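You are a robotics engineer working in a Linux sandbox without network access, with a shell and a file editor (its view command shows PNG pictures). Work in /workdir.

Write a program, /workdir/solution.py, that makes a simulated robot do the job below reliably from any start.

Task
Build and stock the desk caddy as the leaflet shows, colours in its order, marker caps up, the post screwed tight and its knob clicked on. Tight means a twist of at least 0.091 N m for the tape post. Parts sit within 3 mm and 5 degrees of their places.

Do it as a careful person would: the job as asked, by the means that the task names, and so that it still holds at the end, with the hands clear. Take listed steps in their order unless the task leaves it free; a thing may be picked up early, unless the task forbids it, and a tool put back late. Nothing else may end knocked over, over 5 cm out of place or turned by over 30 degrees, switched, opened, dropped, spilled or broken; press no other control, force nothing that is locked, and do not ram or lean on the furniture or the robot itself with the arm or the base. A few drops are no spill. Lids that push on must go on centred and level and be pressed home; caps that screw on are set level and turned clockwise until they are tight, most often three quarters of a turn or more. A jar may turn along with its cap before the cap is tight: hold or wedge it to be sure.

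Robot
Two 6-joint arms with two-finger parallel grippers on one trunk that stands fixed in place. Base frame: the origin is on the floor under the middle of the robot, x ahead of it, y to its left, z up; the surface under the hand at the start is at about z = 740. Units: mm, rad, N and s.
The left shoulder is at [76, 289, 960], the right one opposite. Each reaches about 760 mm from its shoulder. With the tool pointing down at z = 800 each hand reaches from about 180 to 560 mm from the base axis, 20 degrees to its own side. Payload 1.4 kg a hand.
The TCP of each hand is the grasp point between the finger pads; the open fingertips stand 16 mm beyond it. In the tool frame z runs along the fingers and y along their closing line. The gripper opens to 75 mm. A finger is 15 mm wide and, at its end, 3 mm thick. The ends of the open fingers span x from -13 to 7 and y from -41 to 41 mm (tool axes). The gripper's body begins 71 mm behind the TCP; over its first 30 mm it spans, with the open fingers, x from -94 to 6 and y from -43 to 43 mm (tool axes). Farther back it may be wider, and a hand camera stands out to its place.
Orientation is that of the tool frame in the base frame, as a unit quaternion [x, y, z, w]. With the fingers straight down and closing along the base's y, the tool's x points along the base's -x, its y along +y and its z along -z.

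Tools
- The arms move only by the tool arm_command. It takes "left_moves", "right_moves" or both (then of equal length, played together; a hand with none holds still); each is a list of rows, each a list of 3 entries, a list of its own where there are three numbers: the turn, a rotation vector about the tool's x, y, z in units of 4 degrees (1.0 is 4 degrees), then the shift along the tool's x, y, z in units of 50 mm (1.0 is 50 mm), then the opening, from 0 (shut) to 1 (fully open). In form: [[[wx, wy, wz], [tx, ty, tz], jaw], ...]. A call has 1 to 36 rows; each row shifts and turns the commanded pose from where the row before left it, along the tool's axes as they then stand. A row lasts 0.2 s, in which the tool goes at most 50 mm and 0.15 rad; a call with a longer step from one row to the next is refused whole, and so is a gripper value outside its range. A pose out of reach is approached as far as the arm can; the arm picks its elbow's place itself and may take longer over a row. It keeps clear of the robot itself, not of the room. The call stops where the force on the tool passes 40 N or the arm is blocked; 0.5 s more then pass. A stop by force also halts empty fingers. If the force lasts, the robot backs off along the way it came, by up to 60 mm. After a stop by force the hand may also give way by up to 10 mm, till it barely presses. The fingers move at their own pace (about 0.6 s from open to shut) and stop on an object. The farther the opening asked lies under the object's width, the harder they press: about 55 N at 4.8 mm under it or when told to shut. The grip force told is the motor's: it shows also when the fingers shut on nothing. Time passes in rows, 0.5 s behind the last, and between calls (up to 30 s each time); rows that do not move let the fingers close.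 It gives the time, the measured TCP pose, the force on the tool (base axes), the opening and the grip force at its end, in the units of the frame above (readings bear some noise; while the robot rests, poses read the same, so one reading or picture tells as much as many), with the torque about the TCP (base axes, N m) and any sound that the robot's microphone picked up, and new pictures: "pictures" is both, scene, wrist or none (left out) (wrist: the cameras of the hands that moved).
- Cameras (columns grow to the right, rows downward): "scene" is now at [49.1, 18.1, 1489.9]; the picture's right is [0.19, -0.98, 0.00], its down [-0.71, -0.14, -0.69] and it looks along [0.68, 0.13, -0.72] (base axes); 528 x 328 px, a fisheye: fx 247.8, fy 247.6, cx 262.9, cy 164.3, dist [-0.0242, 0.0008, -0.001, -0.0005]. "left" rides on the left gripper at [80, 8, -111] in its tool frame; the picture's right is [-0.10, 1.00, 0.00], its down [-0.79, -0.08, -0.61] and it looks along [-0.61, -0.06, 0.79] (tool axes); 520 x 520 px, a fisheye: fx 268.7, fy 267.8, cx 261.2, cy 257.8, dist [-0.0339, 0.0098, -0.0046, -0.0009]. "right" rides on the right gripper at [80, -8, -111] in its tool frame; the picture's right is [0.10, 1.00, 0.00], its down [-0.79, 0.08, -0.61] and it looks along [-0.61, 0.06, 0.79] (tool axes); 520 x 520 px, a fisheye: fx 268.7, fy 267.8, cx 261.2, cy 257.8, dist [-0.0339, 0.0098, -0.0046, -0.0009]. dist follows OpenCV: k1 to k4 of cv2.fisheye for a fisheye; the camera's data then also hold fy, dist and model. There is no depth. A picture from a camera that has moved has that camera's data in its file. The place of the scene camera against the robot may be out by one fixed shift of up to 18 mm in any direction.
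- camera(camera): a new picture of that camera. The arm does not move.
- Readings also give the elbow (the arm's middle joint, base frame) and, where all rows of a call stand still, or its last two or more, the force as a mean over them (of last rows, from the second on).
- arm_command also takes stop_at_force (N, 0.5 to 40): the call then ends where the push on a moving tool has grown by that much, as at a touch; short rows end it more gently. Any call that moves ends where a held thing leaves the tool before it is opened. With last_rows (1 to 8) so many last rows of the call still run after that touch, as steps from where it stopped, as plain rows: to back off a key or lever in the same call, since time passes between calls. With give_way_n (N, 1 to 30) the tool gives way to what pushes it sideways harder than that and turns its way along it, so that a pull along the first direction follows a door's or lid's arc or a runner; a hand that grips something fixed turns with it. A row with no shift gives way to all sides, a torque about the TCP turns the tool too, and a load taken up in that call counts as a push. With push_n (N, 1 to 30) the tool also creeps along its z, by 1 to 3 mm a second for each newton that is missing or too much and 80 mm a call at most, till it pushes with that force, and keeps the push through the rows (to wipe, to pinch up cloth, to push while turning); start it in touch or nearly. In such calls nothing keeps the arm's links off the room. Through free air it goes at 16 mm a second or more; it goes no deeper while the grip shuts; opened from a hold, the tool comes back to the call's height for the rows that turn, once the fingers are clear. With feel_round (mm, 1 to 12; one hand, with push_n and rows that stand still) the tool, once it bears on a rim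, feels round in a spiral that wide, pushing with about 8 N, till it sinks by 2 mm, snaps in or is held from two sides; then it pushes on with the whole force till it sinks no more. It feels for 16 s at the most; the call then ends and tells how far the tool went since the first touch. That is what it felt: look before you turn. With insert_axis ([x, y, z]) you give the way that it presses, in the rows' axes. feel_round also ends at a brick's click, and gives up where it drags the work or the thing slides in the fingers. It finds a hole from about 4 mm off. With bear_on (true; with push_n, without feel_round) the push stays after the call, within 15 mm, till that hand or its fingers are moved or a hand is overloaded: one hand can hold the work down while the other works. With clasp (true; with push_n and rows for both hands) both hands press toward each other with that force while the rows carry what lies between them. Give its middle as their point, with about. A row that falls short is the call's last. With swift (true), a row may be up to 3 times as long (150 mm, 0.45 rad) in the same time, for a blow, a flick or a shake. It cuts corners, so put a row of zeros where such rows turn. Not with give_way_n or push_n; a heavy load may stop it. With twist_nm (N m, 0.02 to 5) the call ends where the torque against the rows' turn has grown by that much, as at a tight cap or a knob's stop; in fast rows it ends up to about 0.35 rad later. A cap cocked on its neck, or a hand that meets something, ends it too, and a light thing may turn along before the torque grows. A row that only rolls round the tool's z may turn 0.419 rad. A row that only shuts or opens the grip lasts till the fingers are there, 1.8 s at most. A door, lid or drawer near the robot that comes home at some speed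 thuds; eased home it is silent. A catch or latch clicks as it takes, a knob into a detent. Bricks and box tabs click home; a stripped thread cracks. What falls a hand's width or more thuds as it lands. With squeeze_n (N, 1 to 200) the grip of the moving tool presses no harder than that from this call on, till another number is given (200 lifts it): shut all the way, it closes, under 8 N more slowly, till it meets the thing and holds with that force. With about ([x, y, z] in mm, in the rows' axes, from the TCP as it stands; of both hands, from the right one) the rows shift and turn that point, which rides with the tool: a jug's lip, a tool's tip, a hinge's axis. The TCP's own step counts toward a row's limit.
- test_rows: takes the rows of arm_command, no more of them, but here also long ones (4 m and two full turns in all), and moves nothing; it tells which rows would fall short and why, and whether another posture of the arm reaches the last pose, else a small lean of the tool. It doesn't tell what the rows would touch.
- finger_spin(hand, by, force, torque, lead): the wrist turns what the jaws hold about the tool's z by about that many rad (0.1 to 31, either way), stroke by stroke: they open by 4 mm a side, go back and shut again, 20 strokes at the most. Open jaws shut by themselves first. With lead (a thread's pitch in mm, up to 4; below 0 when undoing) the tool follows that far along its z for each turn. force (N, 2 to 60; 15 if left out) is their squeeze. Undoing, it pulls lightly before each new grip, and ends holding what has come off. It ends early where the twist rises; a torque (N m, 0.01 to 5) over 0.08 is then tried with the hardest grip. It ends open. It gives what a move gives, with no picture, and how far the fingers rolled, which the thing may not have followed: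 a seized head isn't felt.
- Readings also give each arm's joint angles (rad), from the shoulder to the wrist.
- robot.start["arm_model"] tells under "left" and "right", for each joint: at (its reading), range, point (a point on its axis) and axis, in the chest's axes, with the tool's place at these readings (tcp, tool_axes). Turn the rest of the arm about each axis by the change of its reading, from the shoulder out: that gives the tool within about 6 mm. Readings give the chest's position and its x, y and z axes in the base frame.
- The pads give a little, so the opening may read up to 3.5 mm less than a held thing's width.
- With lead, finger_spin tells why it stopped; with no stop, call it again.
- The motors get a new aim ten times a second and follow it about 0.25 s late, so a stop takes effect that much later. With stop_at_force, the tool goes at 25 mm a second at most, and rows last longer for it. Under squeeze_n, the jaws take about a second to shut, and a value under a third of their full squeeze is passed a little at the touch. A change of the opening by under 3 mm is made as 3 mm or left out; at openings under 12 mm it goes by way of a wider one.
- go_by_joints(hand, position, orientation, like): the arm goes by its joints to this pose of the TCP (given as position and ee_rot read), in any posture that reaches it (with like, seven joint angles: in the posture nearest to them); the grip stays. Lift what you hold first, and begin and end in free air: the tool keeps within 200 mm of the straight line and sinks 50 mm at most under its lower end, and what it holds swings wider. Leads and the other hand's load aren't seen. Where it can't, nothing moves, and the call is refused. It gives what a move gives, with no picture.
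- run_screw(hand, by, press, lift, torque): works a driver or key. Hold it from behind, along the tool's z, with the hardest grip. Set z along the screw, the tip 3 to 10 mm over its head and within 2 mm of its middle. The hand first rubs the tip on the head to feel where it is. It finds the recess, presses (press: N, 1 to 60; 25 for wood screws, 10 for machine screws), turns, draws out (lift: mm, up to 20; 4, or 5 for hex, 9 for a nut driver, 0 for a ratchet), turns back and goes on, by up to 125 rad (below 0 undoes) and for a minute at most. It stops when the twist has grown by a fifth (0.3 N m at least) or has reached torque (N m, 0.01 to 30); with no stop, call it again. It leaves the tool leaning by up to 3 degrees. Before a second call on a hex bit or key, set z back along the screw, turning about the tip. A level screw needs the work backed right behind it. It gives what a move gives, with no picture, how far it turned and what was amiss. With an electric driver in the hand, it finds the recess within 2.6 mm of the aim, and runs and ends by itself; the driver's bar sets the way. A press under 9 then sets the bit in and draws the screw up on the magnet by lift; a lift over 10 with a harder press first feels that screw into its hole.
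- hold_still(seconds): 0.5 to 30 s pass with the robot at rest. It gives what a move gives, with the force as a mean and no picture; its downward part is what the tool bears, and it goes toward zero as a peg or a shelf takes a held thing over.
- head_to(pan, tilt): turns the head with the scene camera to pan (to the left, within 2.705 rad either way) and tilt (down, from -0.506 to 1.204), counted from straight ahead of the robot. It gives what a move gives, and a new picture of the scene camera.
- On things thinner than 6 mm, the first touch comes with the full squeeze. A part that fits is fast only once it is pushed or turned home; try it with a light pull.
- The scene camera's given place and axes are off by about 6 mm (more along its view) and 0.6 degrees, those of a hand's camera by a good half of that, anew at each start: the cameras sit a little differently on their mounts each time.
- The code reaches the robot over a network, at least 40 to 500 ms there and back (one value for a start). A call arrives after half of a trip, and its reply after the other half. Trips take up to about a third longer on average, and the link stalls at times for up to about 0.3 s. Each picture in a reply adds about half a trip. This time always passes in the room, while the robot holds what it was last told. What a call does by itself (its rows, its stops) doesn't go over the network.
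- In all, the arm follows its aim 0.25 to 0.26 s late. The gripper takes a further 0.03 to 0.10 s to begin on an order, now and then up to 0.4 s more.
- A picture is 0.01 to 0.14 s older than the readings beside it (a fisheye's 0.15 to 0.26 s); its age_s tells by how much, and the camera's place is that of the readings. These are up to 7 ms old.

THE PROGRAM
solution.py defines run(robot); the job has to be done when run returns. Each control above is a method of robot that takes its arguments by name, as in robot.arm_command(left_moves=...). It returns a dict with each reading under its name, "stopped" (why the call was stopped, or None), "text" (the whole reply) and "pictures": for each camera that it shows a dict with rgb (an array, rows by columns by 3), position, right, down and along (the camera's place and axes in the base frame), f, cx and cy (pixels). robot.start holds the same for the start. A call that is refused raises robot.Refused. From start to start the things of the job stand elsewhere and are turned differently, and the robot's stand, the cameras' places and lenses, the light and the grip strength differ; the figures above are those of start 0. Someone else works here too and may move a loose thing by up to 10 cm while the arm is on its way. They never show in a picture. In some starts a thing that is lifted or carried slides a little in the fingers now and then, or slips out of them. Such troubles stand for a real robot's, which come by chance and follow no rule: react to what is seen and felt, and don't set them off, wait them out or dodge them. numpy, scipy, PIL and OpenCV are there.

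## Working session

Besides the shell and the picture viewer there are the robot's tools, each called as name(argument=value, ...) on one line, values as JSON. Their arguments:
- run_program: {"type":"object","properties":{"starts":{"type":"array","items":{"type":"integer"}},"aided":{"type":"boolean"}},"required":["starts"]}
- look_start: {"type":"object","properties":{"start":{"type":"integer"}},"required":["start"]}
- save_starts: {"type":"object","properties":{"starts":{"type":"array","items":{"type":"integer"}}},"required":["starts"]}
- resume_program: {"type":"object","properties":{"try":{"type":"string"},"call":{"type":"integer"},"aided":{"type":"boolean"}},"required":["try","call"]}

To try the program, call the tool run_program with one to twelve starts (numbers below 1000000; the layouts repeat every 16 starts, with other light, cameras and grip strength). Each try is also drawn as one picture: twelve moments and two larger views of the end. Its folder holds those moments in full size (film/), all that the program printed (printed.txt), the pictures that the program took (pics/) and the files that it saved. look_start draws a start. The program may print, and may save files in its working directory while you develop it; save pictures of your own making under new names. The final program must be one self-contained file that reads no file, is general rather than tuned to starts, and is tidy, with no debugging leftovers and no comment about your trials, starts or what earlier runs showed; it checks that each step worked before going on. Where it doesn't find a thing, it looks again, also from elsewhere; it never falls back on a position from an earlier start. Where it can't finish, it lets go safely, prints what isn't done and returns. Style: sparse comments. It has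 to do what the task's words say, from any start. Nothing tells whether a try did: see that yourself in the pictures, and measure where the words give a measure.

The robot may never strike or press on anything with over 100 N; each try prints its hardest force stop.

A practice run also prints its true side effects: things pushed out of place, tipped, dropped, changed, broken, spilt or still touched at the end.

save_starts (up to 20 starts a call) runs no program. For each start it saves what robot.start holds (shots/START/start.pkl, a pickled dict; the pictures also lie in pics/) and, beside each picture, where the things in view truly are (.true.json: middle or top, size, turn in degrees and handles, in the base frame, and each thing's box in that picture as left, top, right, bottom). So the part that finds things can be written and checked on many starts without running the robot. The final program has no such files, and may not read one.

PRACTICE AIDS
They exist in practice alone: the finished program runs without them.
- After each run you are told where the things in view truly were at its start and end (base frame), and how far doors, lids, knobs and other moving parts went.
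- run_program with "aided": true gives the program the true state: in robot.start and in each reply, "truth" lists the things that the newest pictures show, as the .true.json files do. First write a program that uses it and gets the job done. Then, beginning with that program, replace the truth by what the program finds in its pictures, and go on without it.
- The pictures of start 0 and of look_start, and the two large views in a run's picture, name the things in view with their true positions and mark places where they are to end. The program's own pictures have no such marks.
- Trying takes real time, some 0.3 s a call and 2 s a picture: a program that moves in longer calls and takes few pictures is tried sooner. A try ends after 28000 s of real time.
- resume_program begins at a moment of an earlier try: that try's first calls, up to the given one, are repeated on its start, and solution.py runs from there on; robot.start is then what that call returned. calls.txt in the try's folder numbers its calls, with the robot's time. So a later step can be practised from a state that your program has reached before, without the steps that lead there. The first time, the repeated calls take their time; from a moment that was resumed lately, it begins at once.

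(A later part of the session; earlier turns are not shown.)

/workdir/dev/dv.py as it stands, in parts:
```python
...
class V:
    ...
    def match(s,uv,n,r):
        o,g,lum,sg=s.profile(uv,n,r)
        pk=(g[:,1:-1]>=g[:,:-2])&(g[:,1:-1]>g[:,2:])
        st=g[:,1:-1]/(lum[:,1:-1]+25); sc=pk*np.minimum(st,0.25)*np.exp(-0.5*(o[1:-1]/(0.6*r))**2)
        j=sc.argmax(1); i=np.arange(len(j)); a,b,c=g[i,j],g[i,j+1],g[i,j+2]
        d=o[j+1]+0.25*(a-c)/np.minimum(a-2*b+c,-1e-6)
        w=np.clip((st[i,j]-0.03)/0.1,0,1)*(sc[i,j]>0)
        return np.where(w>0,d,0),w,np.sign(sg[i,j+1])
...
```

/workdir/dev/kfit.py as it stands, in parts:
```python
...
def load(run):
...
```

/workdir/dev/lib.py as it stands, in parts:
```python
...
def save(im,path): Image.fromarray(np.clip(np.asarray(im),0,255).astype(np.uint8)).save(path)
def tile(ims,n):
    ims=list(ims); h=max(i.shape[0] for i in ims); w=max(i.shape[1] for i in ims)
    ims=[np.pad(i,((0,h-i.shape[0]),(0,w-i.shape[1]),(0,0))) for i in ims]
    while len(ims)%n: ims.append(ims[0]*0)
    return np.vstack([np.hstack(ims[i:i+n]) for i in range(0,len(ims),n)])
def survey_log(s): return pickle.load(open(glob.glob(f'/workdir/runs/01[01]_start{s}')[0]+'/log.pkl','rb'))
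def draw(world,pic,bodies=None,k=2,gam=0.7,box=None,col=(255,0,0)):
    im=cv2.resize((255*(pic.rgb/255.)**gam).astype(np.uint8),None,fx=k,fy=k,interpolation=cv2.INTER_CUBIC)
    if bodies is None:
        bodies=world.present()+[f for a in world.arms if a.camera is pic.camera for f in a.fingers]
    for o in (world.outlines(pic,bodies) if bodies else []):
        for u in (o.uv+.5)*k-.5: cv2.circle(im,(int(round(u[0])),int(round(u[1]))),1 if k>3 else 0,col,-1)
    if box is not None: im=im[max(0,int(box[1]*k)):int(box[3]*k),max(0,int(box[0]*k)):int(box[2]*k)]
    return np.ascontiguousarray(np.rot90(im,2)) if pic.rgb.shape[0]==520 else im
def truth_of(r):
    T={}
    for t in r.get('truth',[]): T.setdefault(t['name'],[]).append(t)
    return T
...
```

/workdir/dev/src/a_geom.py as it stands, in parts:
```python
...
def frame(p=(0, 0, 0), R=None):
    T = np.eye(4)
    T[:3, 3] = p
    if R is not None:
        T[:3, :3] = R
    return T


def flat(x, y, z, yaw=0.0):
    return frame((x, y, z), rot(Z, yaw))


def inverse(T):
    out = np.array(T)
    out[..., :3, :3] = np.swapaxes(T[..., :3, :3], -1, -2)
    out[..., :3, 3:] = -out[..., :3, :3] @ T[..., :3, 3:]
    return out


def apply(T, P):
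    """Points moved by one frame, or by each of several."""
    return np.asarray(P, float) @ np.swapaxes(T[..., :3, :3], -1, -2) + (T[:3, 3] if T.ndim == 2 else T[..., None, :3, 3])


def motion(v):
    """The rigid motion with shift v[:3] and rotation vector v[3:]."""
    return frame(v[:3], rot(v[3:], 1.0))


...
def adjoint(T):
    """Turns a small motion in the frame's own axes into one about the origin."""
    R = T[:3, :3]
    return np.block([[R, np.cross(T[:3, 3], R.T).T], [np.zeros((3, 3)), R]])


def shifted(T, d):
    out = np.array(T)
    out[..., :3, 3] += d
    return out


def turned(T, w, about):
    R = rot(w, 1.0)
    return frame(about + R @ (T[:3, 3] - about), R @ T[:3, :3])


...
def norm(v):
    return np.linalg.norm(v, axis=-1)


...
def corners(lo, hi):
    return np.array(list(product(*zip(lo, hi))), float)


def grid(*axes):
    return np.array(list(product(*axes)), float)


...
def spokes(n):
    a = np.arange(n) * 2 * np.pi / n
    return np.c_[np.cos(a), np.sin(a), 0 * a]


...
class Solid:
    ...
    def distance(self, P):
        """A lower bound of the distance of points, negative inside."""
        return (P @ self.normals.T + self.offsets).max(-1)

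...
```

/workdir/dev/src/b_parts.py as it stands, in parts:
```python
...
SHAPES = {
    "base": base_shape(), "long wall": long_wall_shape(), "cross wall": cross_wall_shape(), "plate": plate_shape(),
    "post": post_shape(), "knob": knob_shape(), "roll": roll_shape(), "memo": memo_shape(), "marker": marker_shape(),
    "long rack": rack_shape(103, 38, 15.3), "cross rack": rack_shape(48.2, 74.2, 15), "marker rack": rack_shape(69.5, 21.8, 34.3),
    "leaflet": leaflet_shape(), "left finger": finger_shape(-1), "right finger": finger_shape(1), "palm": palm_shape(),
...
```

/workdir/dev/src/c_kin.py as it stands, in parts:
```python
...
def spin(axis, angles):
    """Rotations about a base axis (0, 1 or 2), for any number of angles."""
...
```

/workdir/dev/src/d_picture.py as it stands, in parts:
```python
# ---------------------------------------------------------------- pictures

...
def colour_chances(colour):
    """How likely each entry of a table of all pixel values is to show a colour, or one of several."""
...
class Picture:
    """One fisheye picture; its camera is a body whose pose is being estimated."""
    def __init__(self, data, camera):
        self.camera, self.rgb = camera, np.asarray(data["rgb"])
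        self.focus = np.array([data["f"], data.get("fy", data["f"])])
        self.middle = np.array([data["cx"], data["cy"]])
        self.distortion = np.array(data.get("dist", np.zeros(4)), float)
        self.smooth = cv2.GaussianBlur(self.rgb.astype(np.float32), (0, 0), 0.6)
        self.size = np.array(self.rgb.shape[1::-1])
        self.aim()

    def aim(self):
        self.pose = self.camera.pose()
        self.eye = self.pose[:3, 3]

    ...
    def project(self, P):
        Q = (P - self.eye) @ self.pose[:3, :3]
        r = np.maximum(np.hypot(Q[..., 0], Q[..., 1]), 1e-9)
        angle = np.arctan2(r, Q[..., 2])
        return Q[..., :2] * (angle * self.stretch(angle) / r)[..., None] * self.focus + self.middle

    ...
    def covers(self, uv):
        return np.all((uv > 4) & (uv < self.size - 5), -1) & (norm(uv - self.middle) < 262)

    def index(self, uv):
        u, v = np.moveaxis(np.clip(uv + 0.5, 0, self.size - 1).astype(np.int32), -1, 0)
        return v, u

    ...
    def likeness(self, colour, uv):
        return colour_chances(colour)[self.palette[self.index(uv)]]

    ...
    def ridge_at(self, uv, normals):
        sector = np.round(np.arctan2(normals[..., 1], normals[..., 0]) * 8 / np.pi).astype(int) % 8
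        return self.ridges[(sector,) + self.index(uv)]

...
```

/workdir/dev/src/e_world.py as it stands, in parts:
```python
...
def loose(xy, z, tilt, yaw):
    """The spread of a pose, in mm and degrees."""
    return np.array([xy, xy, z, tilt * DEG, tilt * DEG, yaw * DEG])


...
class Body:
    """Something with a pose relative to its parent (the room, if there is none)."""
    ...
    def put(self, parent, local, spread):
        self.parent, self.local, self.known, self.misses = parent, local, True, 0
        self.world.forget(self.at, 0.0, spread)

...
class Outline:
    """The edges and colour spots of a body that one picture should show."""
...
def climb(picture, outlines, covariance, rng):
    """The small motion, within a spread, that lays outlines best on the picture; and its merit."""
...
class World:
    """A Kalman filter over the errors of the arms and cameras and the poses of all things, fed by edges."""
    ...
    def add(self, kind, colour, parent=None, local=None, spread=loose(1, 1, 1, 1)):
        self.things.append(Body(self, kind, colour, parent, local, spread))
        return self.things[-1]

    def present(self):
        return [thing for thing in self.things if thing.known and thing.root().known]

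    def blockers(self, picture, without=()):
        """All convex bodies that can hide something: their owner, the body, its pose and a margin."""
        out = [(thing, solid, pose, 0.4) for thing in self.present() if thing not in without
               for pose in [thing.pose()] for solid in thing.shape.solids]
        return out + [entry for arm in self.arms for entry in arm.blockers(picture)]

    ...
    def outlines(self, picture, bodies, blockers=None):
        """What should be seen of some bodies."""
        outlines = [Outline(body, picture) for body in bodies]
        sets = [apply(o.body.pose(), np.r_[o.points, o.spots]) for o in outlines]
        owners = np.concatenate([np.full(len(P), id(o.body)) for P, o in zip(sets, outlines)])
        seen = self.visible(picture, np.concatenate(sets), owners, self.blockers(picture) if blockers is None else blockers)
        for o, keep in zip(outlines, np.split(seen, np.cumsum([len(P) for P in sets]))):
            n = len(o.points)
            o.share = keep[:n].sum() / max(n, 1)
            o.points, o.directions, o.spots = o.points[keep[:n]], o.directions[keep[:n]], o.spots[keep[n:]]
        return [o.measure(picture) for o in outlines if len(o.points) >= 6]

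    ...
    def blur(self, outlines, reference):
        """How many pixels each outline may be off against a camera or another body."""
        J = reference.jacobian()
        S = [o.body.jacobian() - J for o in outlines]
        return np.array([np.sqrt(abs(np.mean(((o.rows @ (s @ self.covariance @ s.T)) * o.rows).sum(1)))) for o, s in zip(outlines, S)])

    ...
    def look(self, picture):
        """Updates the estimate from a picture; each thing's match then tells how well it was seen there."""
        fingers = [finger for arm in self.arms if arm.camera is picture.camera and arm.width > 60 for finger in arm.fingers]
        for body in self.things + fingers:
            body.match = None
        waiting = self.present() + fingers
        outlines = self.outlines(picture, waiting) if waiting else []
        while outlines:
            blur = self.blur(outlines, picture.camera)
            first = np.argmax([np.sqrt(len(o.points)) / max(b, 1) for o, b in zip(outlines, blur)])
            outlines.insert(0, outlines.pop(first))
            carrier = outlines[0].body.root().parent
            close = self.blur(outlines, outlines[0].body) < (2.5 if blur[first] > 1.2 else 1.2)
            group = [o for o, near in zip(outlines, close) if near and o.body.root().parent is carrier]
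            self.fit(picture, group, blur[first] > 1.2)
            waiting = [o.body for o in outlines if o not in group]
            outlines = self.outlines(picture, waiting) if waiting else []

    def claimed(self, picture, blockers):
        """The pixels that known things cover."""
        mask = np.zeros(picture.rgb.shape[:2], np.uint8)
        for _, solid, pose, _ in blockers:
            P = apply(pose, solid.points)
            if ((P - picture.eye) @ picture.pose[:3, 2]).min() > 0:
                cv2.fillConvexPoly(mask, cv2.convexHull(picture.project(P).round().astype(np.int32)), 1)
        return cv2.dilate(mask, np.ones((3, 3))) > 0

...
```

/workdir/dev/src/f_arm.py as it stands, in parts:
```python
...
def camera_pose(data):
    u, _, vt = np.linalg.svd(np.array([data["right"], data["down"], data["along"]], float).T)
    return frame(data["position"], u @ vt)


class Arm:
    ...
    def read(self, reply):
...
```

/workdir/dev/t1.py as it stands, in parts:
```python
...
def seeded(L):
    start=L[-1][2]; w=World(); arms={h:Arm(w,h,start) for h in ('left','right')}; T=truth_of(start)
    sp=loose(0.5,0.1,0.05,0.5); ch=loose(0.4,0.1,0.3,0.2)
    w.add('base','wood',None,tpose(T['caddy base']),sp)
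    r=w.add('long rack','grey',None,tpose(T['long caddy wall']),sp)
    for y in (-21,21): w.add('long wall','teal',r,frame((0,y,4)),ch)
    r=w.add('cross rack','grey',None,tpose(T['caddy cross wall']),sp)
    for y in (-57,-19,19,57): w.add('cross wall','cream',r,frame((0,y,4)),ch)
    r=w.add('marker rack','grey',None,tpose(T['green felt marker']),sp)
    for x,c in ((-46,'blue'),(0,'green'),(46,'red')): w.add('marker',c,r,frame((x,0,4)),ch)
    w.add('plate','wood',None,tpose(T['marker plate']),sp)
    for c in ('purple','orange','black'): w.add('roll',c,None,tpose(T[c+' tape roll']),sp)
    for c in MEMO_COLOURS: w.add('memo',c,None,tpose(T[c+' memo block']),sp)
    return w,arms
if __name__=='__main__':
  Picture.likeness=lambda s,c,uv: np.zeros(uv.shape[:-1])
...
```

View /workdir/tmp/a.png

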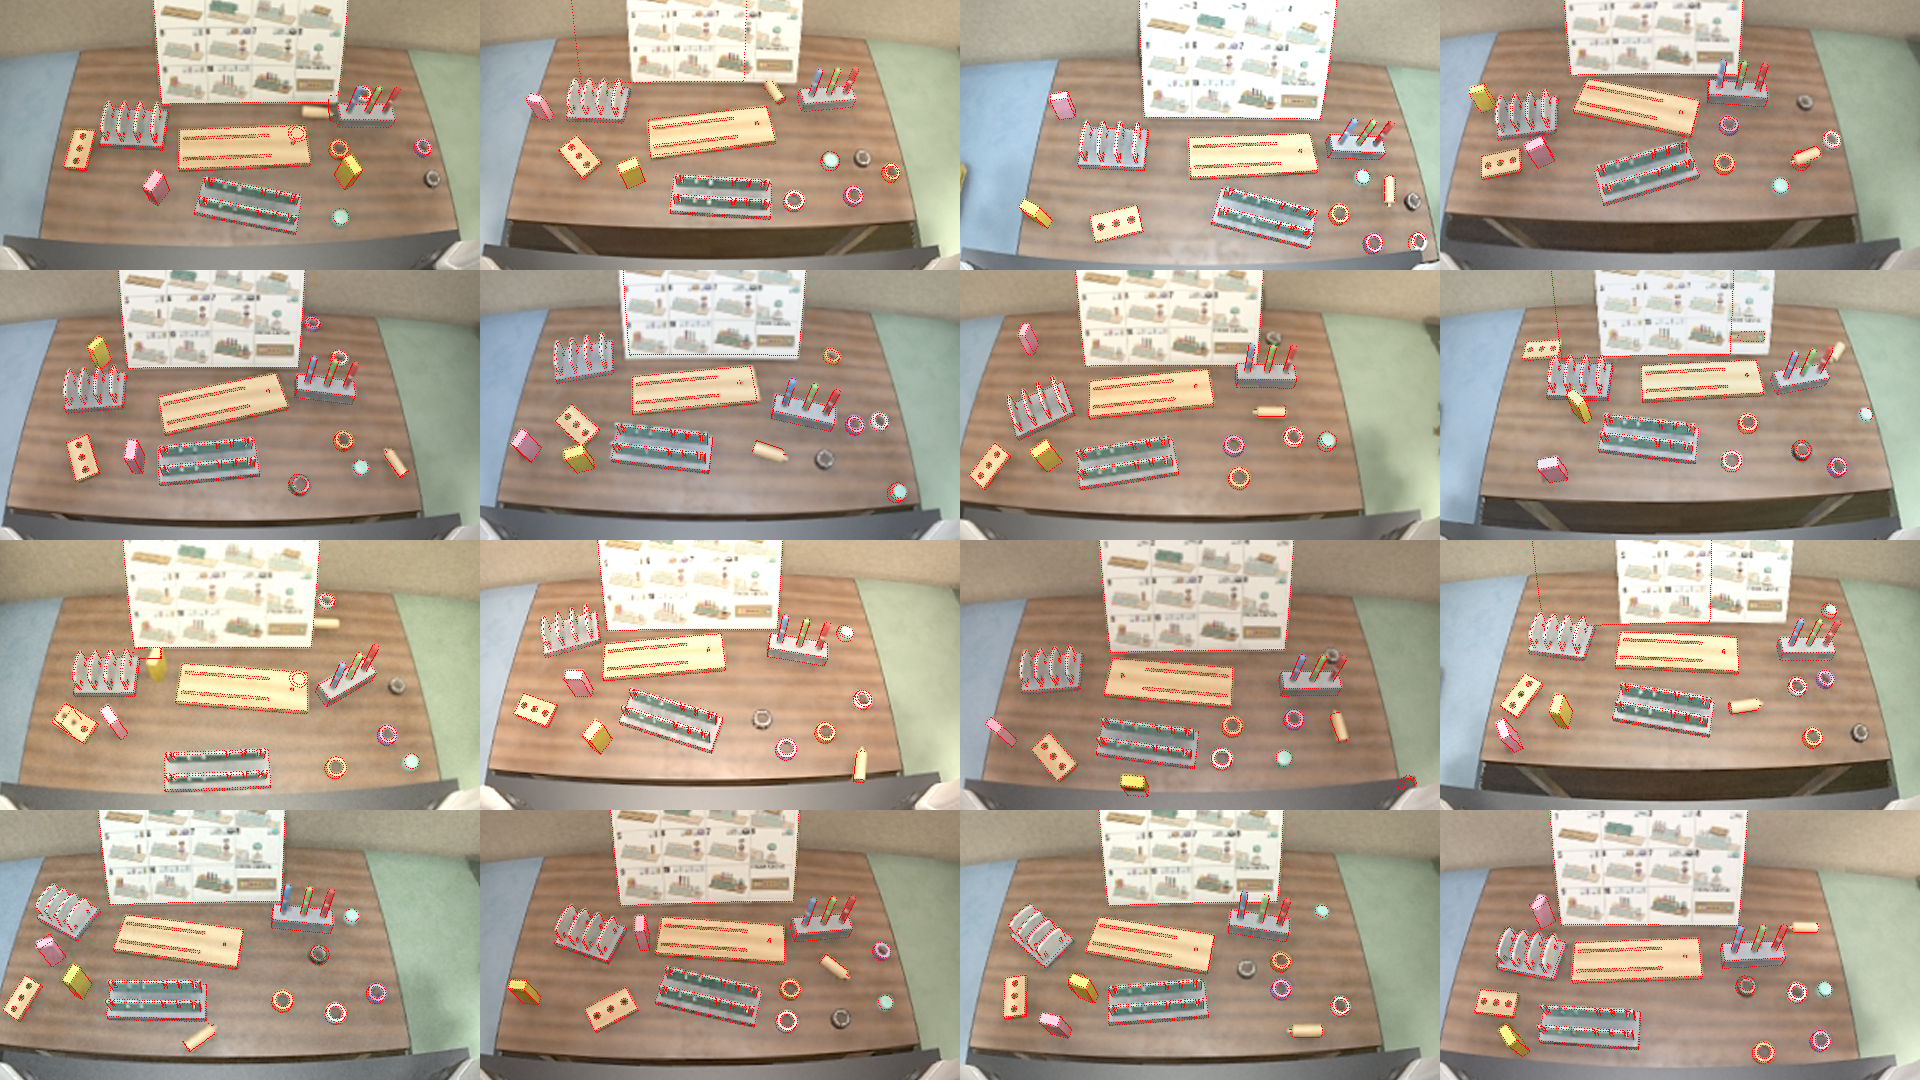

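```bash
cd /workdir/dev; python - <<'E'
p='src/e_world.py'; s=open(p).read()
a=s.index('    def claimed(')
s=s[:a].rstrip()+'\n'
s=s.replace("return out + [entry for arm in self.arms for entry in arm.blockers(picture)]","return out + picture.arms")
s=s.replace('''            body.match = None
        waiting = self.present() + fingers
''','''            body.match = None
        picture.arms = [entry for arm in self.arms for entry in arm.blockers(picture)]
        waiting = self.present() + fingers
''')
open(p,'w').write(s)
p='src/d_picture.py'; s=open(p).read()
s=s.replace('''        self.size = np.array(self.rgb.shape[1::-1])
        self.aim()

    def aim(self):
        self.pose = self.camera.pose()
''','''        self.size, self.arms = np.array(self.rgb.shape[1::-1]), []
        self.aim()

    def aim(self, pose=None):
        self.pose = self.camera.pose() if pose is None else pose
''')
open(p,'w').write(s)
E
cat > src/g_search.py <<'E'
# ---------------------------------------------------------------- finding things

WORK_AREA = ((130, -640), (800, 640))


class Search:
    """Finds things and tells them apart in a set of pictures of an unchanged room."""

    def __init__(self, world, pictures):
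        self.world, self.pictures, self.rng = world, pictures, world.rng
        for picture in pictures:
            outlines = world.outlines(picture, world.present())
            if outlines:
                root = adjoint(frame(picture.eye)) * loose(4, 4, 0.5, 0.5)
                picture.aim(inverse(motion(climb(picture, outlines, root @ root.T, self.rng)[0])) @ picture.pose)

    @staticmethod
    def unclaimed(picture, blockers):
        """The pixels that no known thing covers."""
        mask = np.zeros(picture.rgb.shape[:2], np.uint8)
        for _, solid, pose, _ in blockers:
            P = apply(pose, solid.points)
            if ((P - picture.eye) @ picture.pose[:3, 2]).min() > 0:
                cv2.fillConvexPoly(mask, cv2.convexHull(picture.project(P).round().astype(np.int32)), 1)
        return cv2.dilate(mask, np.ones((3, 3))) == 0

    def guesses(self, thing, picture, rest, turns, area):
        """The most promising poses of a resting thing with all that it carries, by its colours and upper edges."""
        free = self.unclaimed(picture, self.world.blockers(picture, thing.family()))
        parts = [(body, rest @ inverse(thing.pose()) @ body.pose()) for body in thing.family()]
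        hue = colour_chances(tuple(c for body, _ in parts for c in np.atleast_1d(body.colour).tolist()))[picture.palette] * free
        places = grid(*(np.arange(a, b, np.clip(thing.shape.radius / 12, 3.5, 12)) for a, b in zip(*area)), [0])
        uv = picture.project(places + apply(rest, thing.shape.centre)[2] * Z)
        places = places[picture.covers(uv) & (cv2.dilate(cv2.blur(hue, (7, 7)), np.ones((21, 21)))[picture.index(uv)] > 0.15)]
        ring = (thing.shape.radius + 12) * spokes(16)
        front = (picture.eye - places) @ ring.T > 0
        doubts = (hue[picture.index(picture.project(places[:, None] + TABLE * Z + ring))] * front).sum(1) / 8
        places, doubts, scores = places[doubts < 0.35], doubts[doubts < 0.35], []
        spots = [(body.colour, apply(T, s[:, 0]), s[:, 1] @ T[:3, :3].T) for body, T in parts
                 for s in [self.rng.permutation(body.shape.spots)[:36 // len(parts) + 4]]]
        for R in spin(2, turns):
            score, seen, total = 0, 0, 0
            for colour, points, normals in spots:
                P = places[:, None] + points @ R.T
                facing = ((picture.eye - P) * (normals @ R.T)).sum(-1) > 0.25 * norm(picture.eye - P)
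                uv = picture.project(P)
                use = facing & picture.covers(uv) & free[picture.index(uv)]
                score, seen, total = score + (picture.likeness(colour, uv) * use).sum(1), seen + use.sum(1), total + facing.sum(1)
            scores.append(score / (seen + 0.3 * total + 1) - doubts)
        best = np.argsort(-np.ravel(scores))[:3000]
        score, poses = 0.4 * np.ravel(scores)[best], np.tile(np.eye(4), (len(best), 1, 1))
        poses[:, :3, :3], poses[:, :3, 3] = spin(2, turns[best // max(1, len(places))]), places[best % max(1, len(places))]
        tops = np.concatenate([np.stack([apply(T, e[:, 0]), apply(T, e[:, 0] + e[:, 1])], 1) for body, T in parts
                               for e in [body.shape.edges[(body.shape.edges[:, 2:] @ T[2, :3]).max(1) > 0.9]]])
        if len(tops):
            tops = self.rng.permutation(tops)[:70]
            uv, on = (picture.project(apply(poses, tops[:, i])) for i in (0, 1))
            use = picture.covers(uv) & free[picture.index(uv)]
            score += (picture.ridge_at(uv, (on - uv)[..., ::-1] * (-1, 1)) * use).sum(1) / (use.sum(1) + 0.3 * len(tops))
        for _ in range(6):
            if len(score) and score.max() > max(0.06, 0.4 * 0.2):
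                T = poses[score.argmax()]
                score[(norm(poses[:, :2, 3] - T[:2, 3]) < 20) & (poses[:, :2, 0] @ T[:2, 0] > 0.9)] = 0
                yield T @ rest

    def merit(self, thing, pose, picture, spreads):
        """How well a thing explains a picture near a pose, how much of it shows there, and the best pose."""
        world, family, before, value, weight = self.world, thing.family(), (thing.parent, thing.local), 0.0, 0.0
        thing.parent, thing.local = None, pose
        for spread in spreads:
            outlines = world.outlines(picture, family)
            if outlines:
                root = adjoint(frame(thing.centre())) * spread
                move, value = climb(picture, outlines, root @ root.T, self.rng)
                centre = thing.centre() + move[:3] + np.cross(move[3:], thing.centre())
                thing.local = turned(shifted(thing.local, centre - thing.centre()), move[3:], centre)
                weight = min(1.0, sum(o.share * len(o.points) for o in outlines) / sum(len(o.points) for o in outlines) / 0.6)
        pose, (thing.parent, thing.local) = thing.local, before
        return value, weight, pose

    def support(self, thing, pose):
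        """How well all pictures bear out a pose."""
        values, weights, _ = zip(*(self.merit(thing, pose, picture, [loose(1.5, 0.5, 0, 1.5)]) for picture in self.pictures))
        return np.dot(values, weights) / (sum(weights) + 0.3)

    def overlaps(self, thing, pose):
        P = apply(pose, thing.shape.skin)
        return any(solid.distance(apply(inverse(other.pose()), P)).min() < -3 for other in self.world.present()
                   if other not in thing.family() for solid in other.shape.solids)

    def find(self, things, rests, area=WORK_AREA, enough=0.4):
        """Looks for things of one kind that rest on the table within an area, given by two corners."""
        thing, found, rated = things[0], [], []
        for body in things:
            body.known = False
        thing.known = True
        step = np.clip(thing.shape.radius / 12, 3.5, 12)
        for picture, (rest, turns) in product(self.pictures, rests):
            for guess in self.guesses(thing, picture, rest, turns, area):
                spread = loose(step, 0, 0, 7 * (len(turns) > 1))
                value, weight, pose = self.merit(thing, guess, picture, [spread, 0.4 * spread])
                found.append((value * (0.5 + 0.5 * weight), pose))
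        for value, pose in sorted(found, key=lambda f: -f[0]):
            P = apply(pose, thing.shape.points)
            same = any(norm(apply(T, thing.shape.points) - P).max() < 6 for _, T in rated)
            if value > 0.6 * enough and len(rated) < 4 + 3 * len(things) and not same and not self.overlaps(thing, pose):
                rated.append((self.support(thing, pose), pose))
        thing.known, self.last = False, []
        for value, pose in sorted(rated, key=lambda f: -f[0]):
            missing = [body for body in things if not body.known]
            if missing and not self.overlaps(missing[0], pose): self.last.append(value)
            if missing and value > enough and not self.overlaps(missing[0], pose):
                missing[0].put(None, pose, loose(8, 0.15, 0.1, 5))

    def choose(self, thing, locals_):
        """Gives a thing that one of several poses on its parent which the pictures bear out best."""
        parent = np.eye(4) if thing.parent is None else thing.parent.pose()
        values = [self.support(thing, parent @ local) for local in locals_]
        self.last = values
        thing.local = locals_[int(np.argmax(values))]

    def name_colours(self, things, colours):
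        """Shares out colours among things of one kind."""
        votes = np.full((len(things), len(colours)), 0.5)
        for picture in self.pictures:
            for o in self.world.outlines(picture, things):
                votes[things.index(o.body)] += [picture.likeness(colour, o.spot_uv).sum() for colour in colours]
        self.last = votes
        odds = np.log(votes / votes.sum(1, keepdims=True))
        for thing, i in zip(things, max(permutations(range(len(colours)), len(things)), key=lambda p: odds[range(len(p)), p].sum())):
            thing.colour = colours[i]
E
python - <<'E'
p='/workdir/dev/src/e_world.py'; s=open(p).read()
s=s.replace('''        outlines = [Outline(body, picture) for body in bodies]
        sets''','''        outlines = [Outline(body, picture) for body in bodies]
        if not outlines:
            return []
        sets''')
s=s.replace("outlines = self.outlines(picture, waiting) if waiting else []","outlines = self.outlines(picture, waiting)")
open(p,'w').write(s)
E
cat > t3.py <<'E'
from lib import *
def inventory(w):
    ch=loose(0.5,0.1,0.4,0.3); I={}
    for k,c in (('leaflet','white'),('base','wood'),('long rack','grey'),('cross rack','grey'),('marker rack','grey'),('plate','wood'),('knob','teal'),('post','wood')): I[k]=[w.add(k,c)]
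    I['long wall']=[w.add('long wall','teal',I['long rack'][0],frame((0,y,4)),ch) for y in (-21,21)]
    I['cross wall']=[w.add('cross wall','cream',I['cross rack'][0],frame((0,y,4)),ch) for y in (-57,-19,19,57)]
    I['marker']=[w.add('marker',MARKER_COLOURS,I['marker rack'][0],frame((x,0,4)),ch) for x in (-46,0,46)]
    I['memo']=[w.add('memo',MEMO_COLOURS) for c in MEMO_COLOURS]; I['roll']=[w.add('roll',ROLL_COLOURS+('grey',)) for _ in range(4)]
    return I
def survey(s,verbose=True):
    L=survey_log(s); start=L[-1][2]; w=World(); arms={h:Arm(w,h,start) for h in ('left','right')}; t0=time.time()
    I=inventory(w); r=L[1][2]
    for a in arms.values(): a.read(r)
    d=r['pictures']['scene']; pic=Picture(d,Body(w,'camera',None,None,camera_pose(d),loose(11,11,0.6,0.6))); q=[]; pics=[pic]
    w.look(pic); S=Search(w,pics)
    for k in ('leaflet','base','long rack','cross rack','marker rack','plate','memo'):
        S.find(I[k],USUAL_RESTS[k],enough=0.35); q.append(k[:2]+' '+'/'.join('%.2f'%v for v in S.last))
    w.look(pic); q.append('%.0fs'%(time.time()-t0))
    for tag,cmd,r in L[2:-1]:
        for a in arms.values(): a.read(r)
        for h,d in r.get('pictures',{}).items():
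            pics.append(Picture(d,arms[h].camera)); w.look(pics[-1]); m=[t.match.fits for t in w.things if t.match]; q.append('%d/%d'%(sum(m),len(m)))
    S=Search(w,pics); q.append('%.0fs'%(time.time()-t0))
    for k in ('knob','roll','post'):
        S.find(I[k],USUAL_RESTS[k],enough=0.35); q.append(k[:2]+' '+'/'.join('%.2f'%v for v in S.last))
    for t in I['long wall']: S.choose(t,[t.local,t.local@flat(0,0,0,np.pi)]); q.append('%.2f:%.2f'%tuple(S.last))
    for k,c in (('roll',ROLL_COLOURS),('memo',MEMO_COLOURS),('marker',MARKER_COLOURS)):
        S.name_colours([t for t in I[k] if t.known],c); q.append(''.join(t.colour[0] for t in I[k] if t.known)); v=S.last/S.last.sum(1)[:,None]; q.append('%.2f'%v.max(1).min())
    T=truth_of(start); err=0
    for t in I['roll']+I['memo']:
        n=f'{t.colour} '+('tape roll' if t.kind=='roll' else 'memo block')
        if n in T: err=max(err,norm(t.centre()[:2]-T[n][0]['centre'][:2]))
    if verbose: print(s,'%.0fs'%(time.time()-t0),*q,'err %.1f'%err,flush=True)
    return w,arms,I,pics
if __name__=='__main__':
  for s in map(int,sys.argv[1:]):
    w,arms,I,pics=survey(s)
    save(draw(w,pics[0],k=1.5,box=(110,70,430,250)),f'../tmp/sc{s}.png')
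    pickle.dump([(t.kind,t.colour,t.known,w.things.index(t.parent) if t.parent else None,t.local) for t in w.things],open(f'../tmp/lay{s%16}.pkl','wb'))
E
export OMP_NUM_THREADS=1 OPENBLAS_NUM_THREADS=1; (timeout 570 python t3.py 16 17 18 19 20 21 22 23 > ../tmp/o1 2>&1 &) ; timeout 560 python t3.py 24 25 26 27 28 29 30 31 > ../tmp/o2 2>&1; sleep 10; cat ../tmp/o1 ../tmp/o2
```

```text
16 42s le 0.78 ba 0.75 lo 0.38 cr 0.53 ma 0.54 pl 0.66 me 0.65/0.50 9s 4/4 10/12 13/13 13/15 7/7 10/12 11/12 12/13 11s kn 0.87 ro 0.85/0.84/0.59/0.45 po 0.73 0.33:0.36 0.30:0.28 powb 0.57 yp 0.99 rgb 0.98 err 24.9
17 58s le 0.81 ba 0.72 lo 0.42 cr 0.49 ma 0.51 pl 0.71 me 0.71/0.56 9s 7/7 11/11 16/16 16/16 9/9 10/10 11/11 13/13 10s kn 0.95 ro 0.89/0.88/0.87/0.48 po 0.39 0.61:0.65 0.58:0.62 wpbo 0.89 yp 0.99 rgb 0.98 err 331.6
18 42s le 0.39 ba 0.77 lo 0.46 cr 0.59 ma 0.53 pl 0.68 me 0.65/0.52 10s 6/6 9/12 12/12 12/16 7/7 9/10 8/8 13/13 12s kn 0.95 ro 0.82/0.77/0.74/0.49 po 0.77 0.02:0.03 0.09:0.04 powb 0.81 yp 0.99 rgb 0.94 err 1076.2
19 24s le 0.81 ba 0.64 lo 0.46 cr 0.56 ma 0.49 pl 0.65 me 0.55/0.51 9s 9/9 13/13 16/16 17/17 8/8 15/15 13/13 13/13 11s kn 0.96 ro 0.86/0.83/0.83/0.60 po 0.87 0.63:0.64 0.62:0.68 pobw 0.89 yp 0.99 rgb 0.98 err 107.1
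20 26s le 0.89 ba 0.64 lo 0.43 cr 0.54 ma 0.51 pl 0.68 me 0.58/0.53 9s 8/8 12/13 16/16 16/16 7/7 13/13 10/10 15/15 11s kn 0.93 ro 0.87/0.75/0.70/0.67 po 0.72 0.67:0.67 0.60:0.66 opwb 0.55 yp 0.99 rgb 0.99 err 8.1
21 29s le 0.77 ba 0.71 lo 0.68 cr 0.56 ma 0.58 pl 0.70 me 0.59/0.58 8s 2/2 6/6 8/11 8/12 2/2 11/11 6/6 10/11 10s kn 0.79 ro 0.84/0.80/0.79/0.61 po 0.82 -0.02:0.02 0.13:0.05 powb 0.67 py 0.50 rgb 0.35 err 126.7
22 46s le 0.85 ba 0.73 lo 0.38 cr 0.54 ma 0.51 pl 0.67 me 0.60/0.55 9s 6/6 14/14 14/14 14/14 6/6 14/14 11/11 13/13 11s kn 0.97 ro 0.90/0.86/0.78/0.51 po 0.85 0.66:0.67 0.63:0.65 pobw 0.92 yp 0.99 rgb 0.98 err 277.0
23 71s le 0.41 ba 0.76 lo 0.47 cr 0.50 ma 0.52 pl 0.67 me 0.43/0.42 11s 7/9 11/12 14/15 14/15 11/11 11/12 11/12 10/12 12s kn 0.86 ro 0.88/0.83/0.82/0.65 po 0.77 0.64:0.70 0.68:0.69 powb 0.49 yp 0.87 rgb 0.95 err 166.4
24 65s le 0.83 ba 0.70 lo 0.35/0.33/0.32/0.31/0.30/0.26 cr 0.57 ma 0.57 pl 0.66 me 0.53/0.25 9s 6/6 9/9 12/12 13/13 6/6 9/9 8/8 9/9 10s kn 0.67 ro 0.87/0.82/0.71/0.55 po 0.83 -0.03:-0.02 -0.04:-0.03 opwb 0.63 y 0.99 rgb 0.98 err 9.1
25 67s le 0.88 ba 0.67 lo 0.35/0.24/0.23/0.19 cr 0.53 ma 0.49 pl 0.70 me 0.49/0.41 10s 6/6 9/9 12/12 13/13 6/6 10/10 7/7 11/11 12s kn 0.85 ro 0.86/0.85/0.83/0.61 po 0.76 -0.04:-0.02 -0.02:-0.02 pwob 0.63 yp 0.99 rgb 0.98 err 17.0
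26 29s le 0.83 ba 0.68 lo 0.43 cr 0.50 ma 0.53 pl 0.67 me 0.67/0.52 7s 6/6 11/11 13/13 13/13 6/6 10/10 12/12 15/15 9s kn 0.90 ro 0.90/0.90/0.79/0.45 po 0.68 0.63:0.64 0.62:0.66 powb 0.87 py 0.98 rgb 0.98 err 849.9
27 50s le 0.89 ba 0.76 lo 0.46 cr 0.52 ma 0.56 pl 0.66 me 0.58/0.28/0.26/0.25/0.24/0.19 9s 7/7 10/10 16/16 15/15 8/8 12/12 11/11 12/12 10s kn 0.87 ro 0.89/0.86/0.85/0.60 po 0.75 0.64:0.67 0.60:0.62 opwb 0.54 y 0.99 rgb 0.98 err 9.0
28 29s le 0.80 ba 0.71 lo 0.51 cr 0.57 ma 0.53 pl 0.62 me 0.62/0.50 10s 6/6 14/14 15/15 15/15 6/6 14/14 12/12 14/14 11s kn 0.97 ro 0.93/0.88/0.87/0.62 po 0.77 0.65:0.71 0.62:0.66 powb 0.82 yp 0.99 rgb 0.98 err 14.5
29 40s le 0.76 ba 0.71 lo 0.38 cr 0.45 ma 0.50 pl 0.70 me 0.67/0.67 8s 8/8 10/10 15/15 15/15 7/7 10/10 10/10 11/11 9s kn 0.91 ro 0.87/0.86/0.83/0.49 po 0.80 0.56:0.58 0.54:0.59 opwb 0.50 yp 0.50 rgb 0.98 err 308.4
30 45s le 0.86 ba 0.69 lo 0.45 cr 0.53 ma 0.48 pl 0.69 me 0.61/0.56 9s 8/8 14/14 14/14 16/16 6/6 13/13 11/11 14/14 10s kn 0.84 ro 0.87/0.87/0.73/0.52 po 0.86 0.66:0.67 0.64:0.67 opwb 0.52 yp 0.98 rgb 0.98 err 8.7
31 38s le 0.89 ba 0.75 lo 0.52 cr 0.50 ma 0.53 pl 0.67 me 0.64/0.54 9s 6/6 12/12 12/12 10/10 6/6 9/9 16/16 12/13 11s kn 0.94 ro 0.87/0.87/0.84/0.59 po 0.78 0.69:0.68 0.63:0.67 opwb 0.60 yp 0.99 rgb 0.98 err 9.9
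```

```bash
cd /workdir/dev; python - <<'E'
from lib import *
save(tile([np.array(Image.open(f'../tmp/sc{s}.png')) for s in range(16,32)],4),'../tmp/a.png')
for s in (17,19,22,26):
    T=truth_of(survey_log(s)[-1][2]); print(s,[(n[:6],np.round(v[0]['centre'][:2])) for n,v in T.items() if 'roll' in n])
    print('  ',[(c,np.round(l[:2,3])) for k,c,kn,p,l in pickle.load(open(f'../tmp/lay{s%16}.pkl','rb')) if k=='roll'])
E
```

```text
17 [('purple', array([ 317., -311.])), ('orange', array([ 372., -419.])), ('black ', array([ 410., -351.]))]
   [('white', array([ 304., -175.])), ('purple', array([ 312., -314.])), ('black', array([ 365., -423.])), ('orange', array([ 585., -165.]))]
19 [('purple', array([ 476., -136.])), ('orange', array([ 379., -117.])), ('black ', array([ 545., -336.]))]
   [('purple', array([ 487., -131.])), ('orange', array([ 389., -112.])), ('black', array([ 447., -380.])), ('white', array([663.,  66.]))]
22 [('purple', array([354., -86.])), ('orange', array([281., -94.])), ('black ', array([ 656., -209.]))]
   [('purple', array([363., -90.])), ('orange', array([ 288., -100.])), ('black', array([ 380., -226.])), ('white', array([600., -16.]))]
26 [('purple', array([ 341., -228.])), ('orange', array([328., -92.])), ('black ', array([ 509., -352.]))]
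   [('purple', array([ 349., -230.])), ('orange', array([335., -92.])), ('white', array([262., -65.])), ('black', array([375., 487.]))]
```

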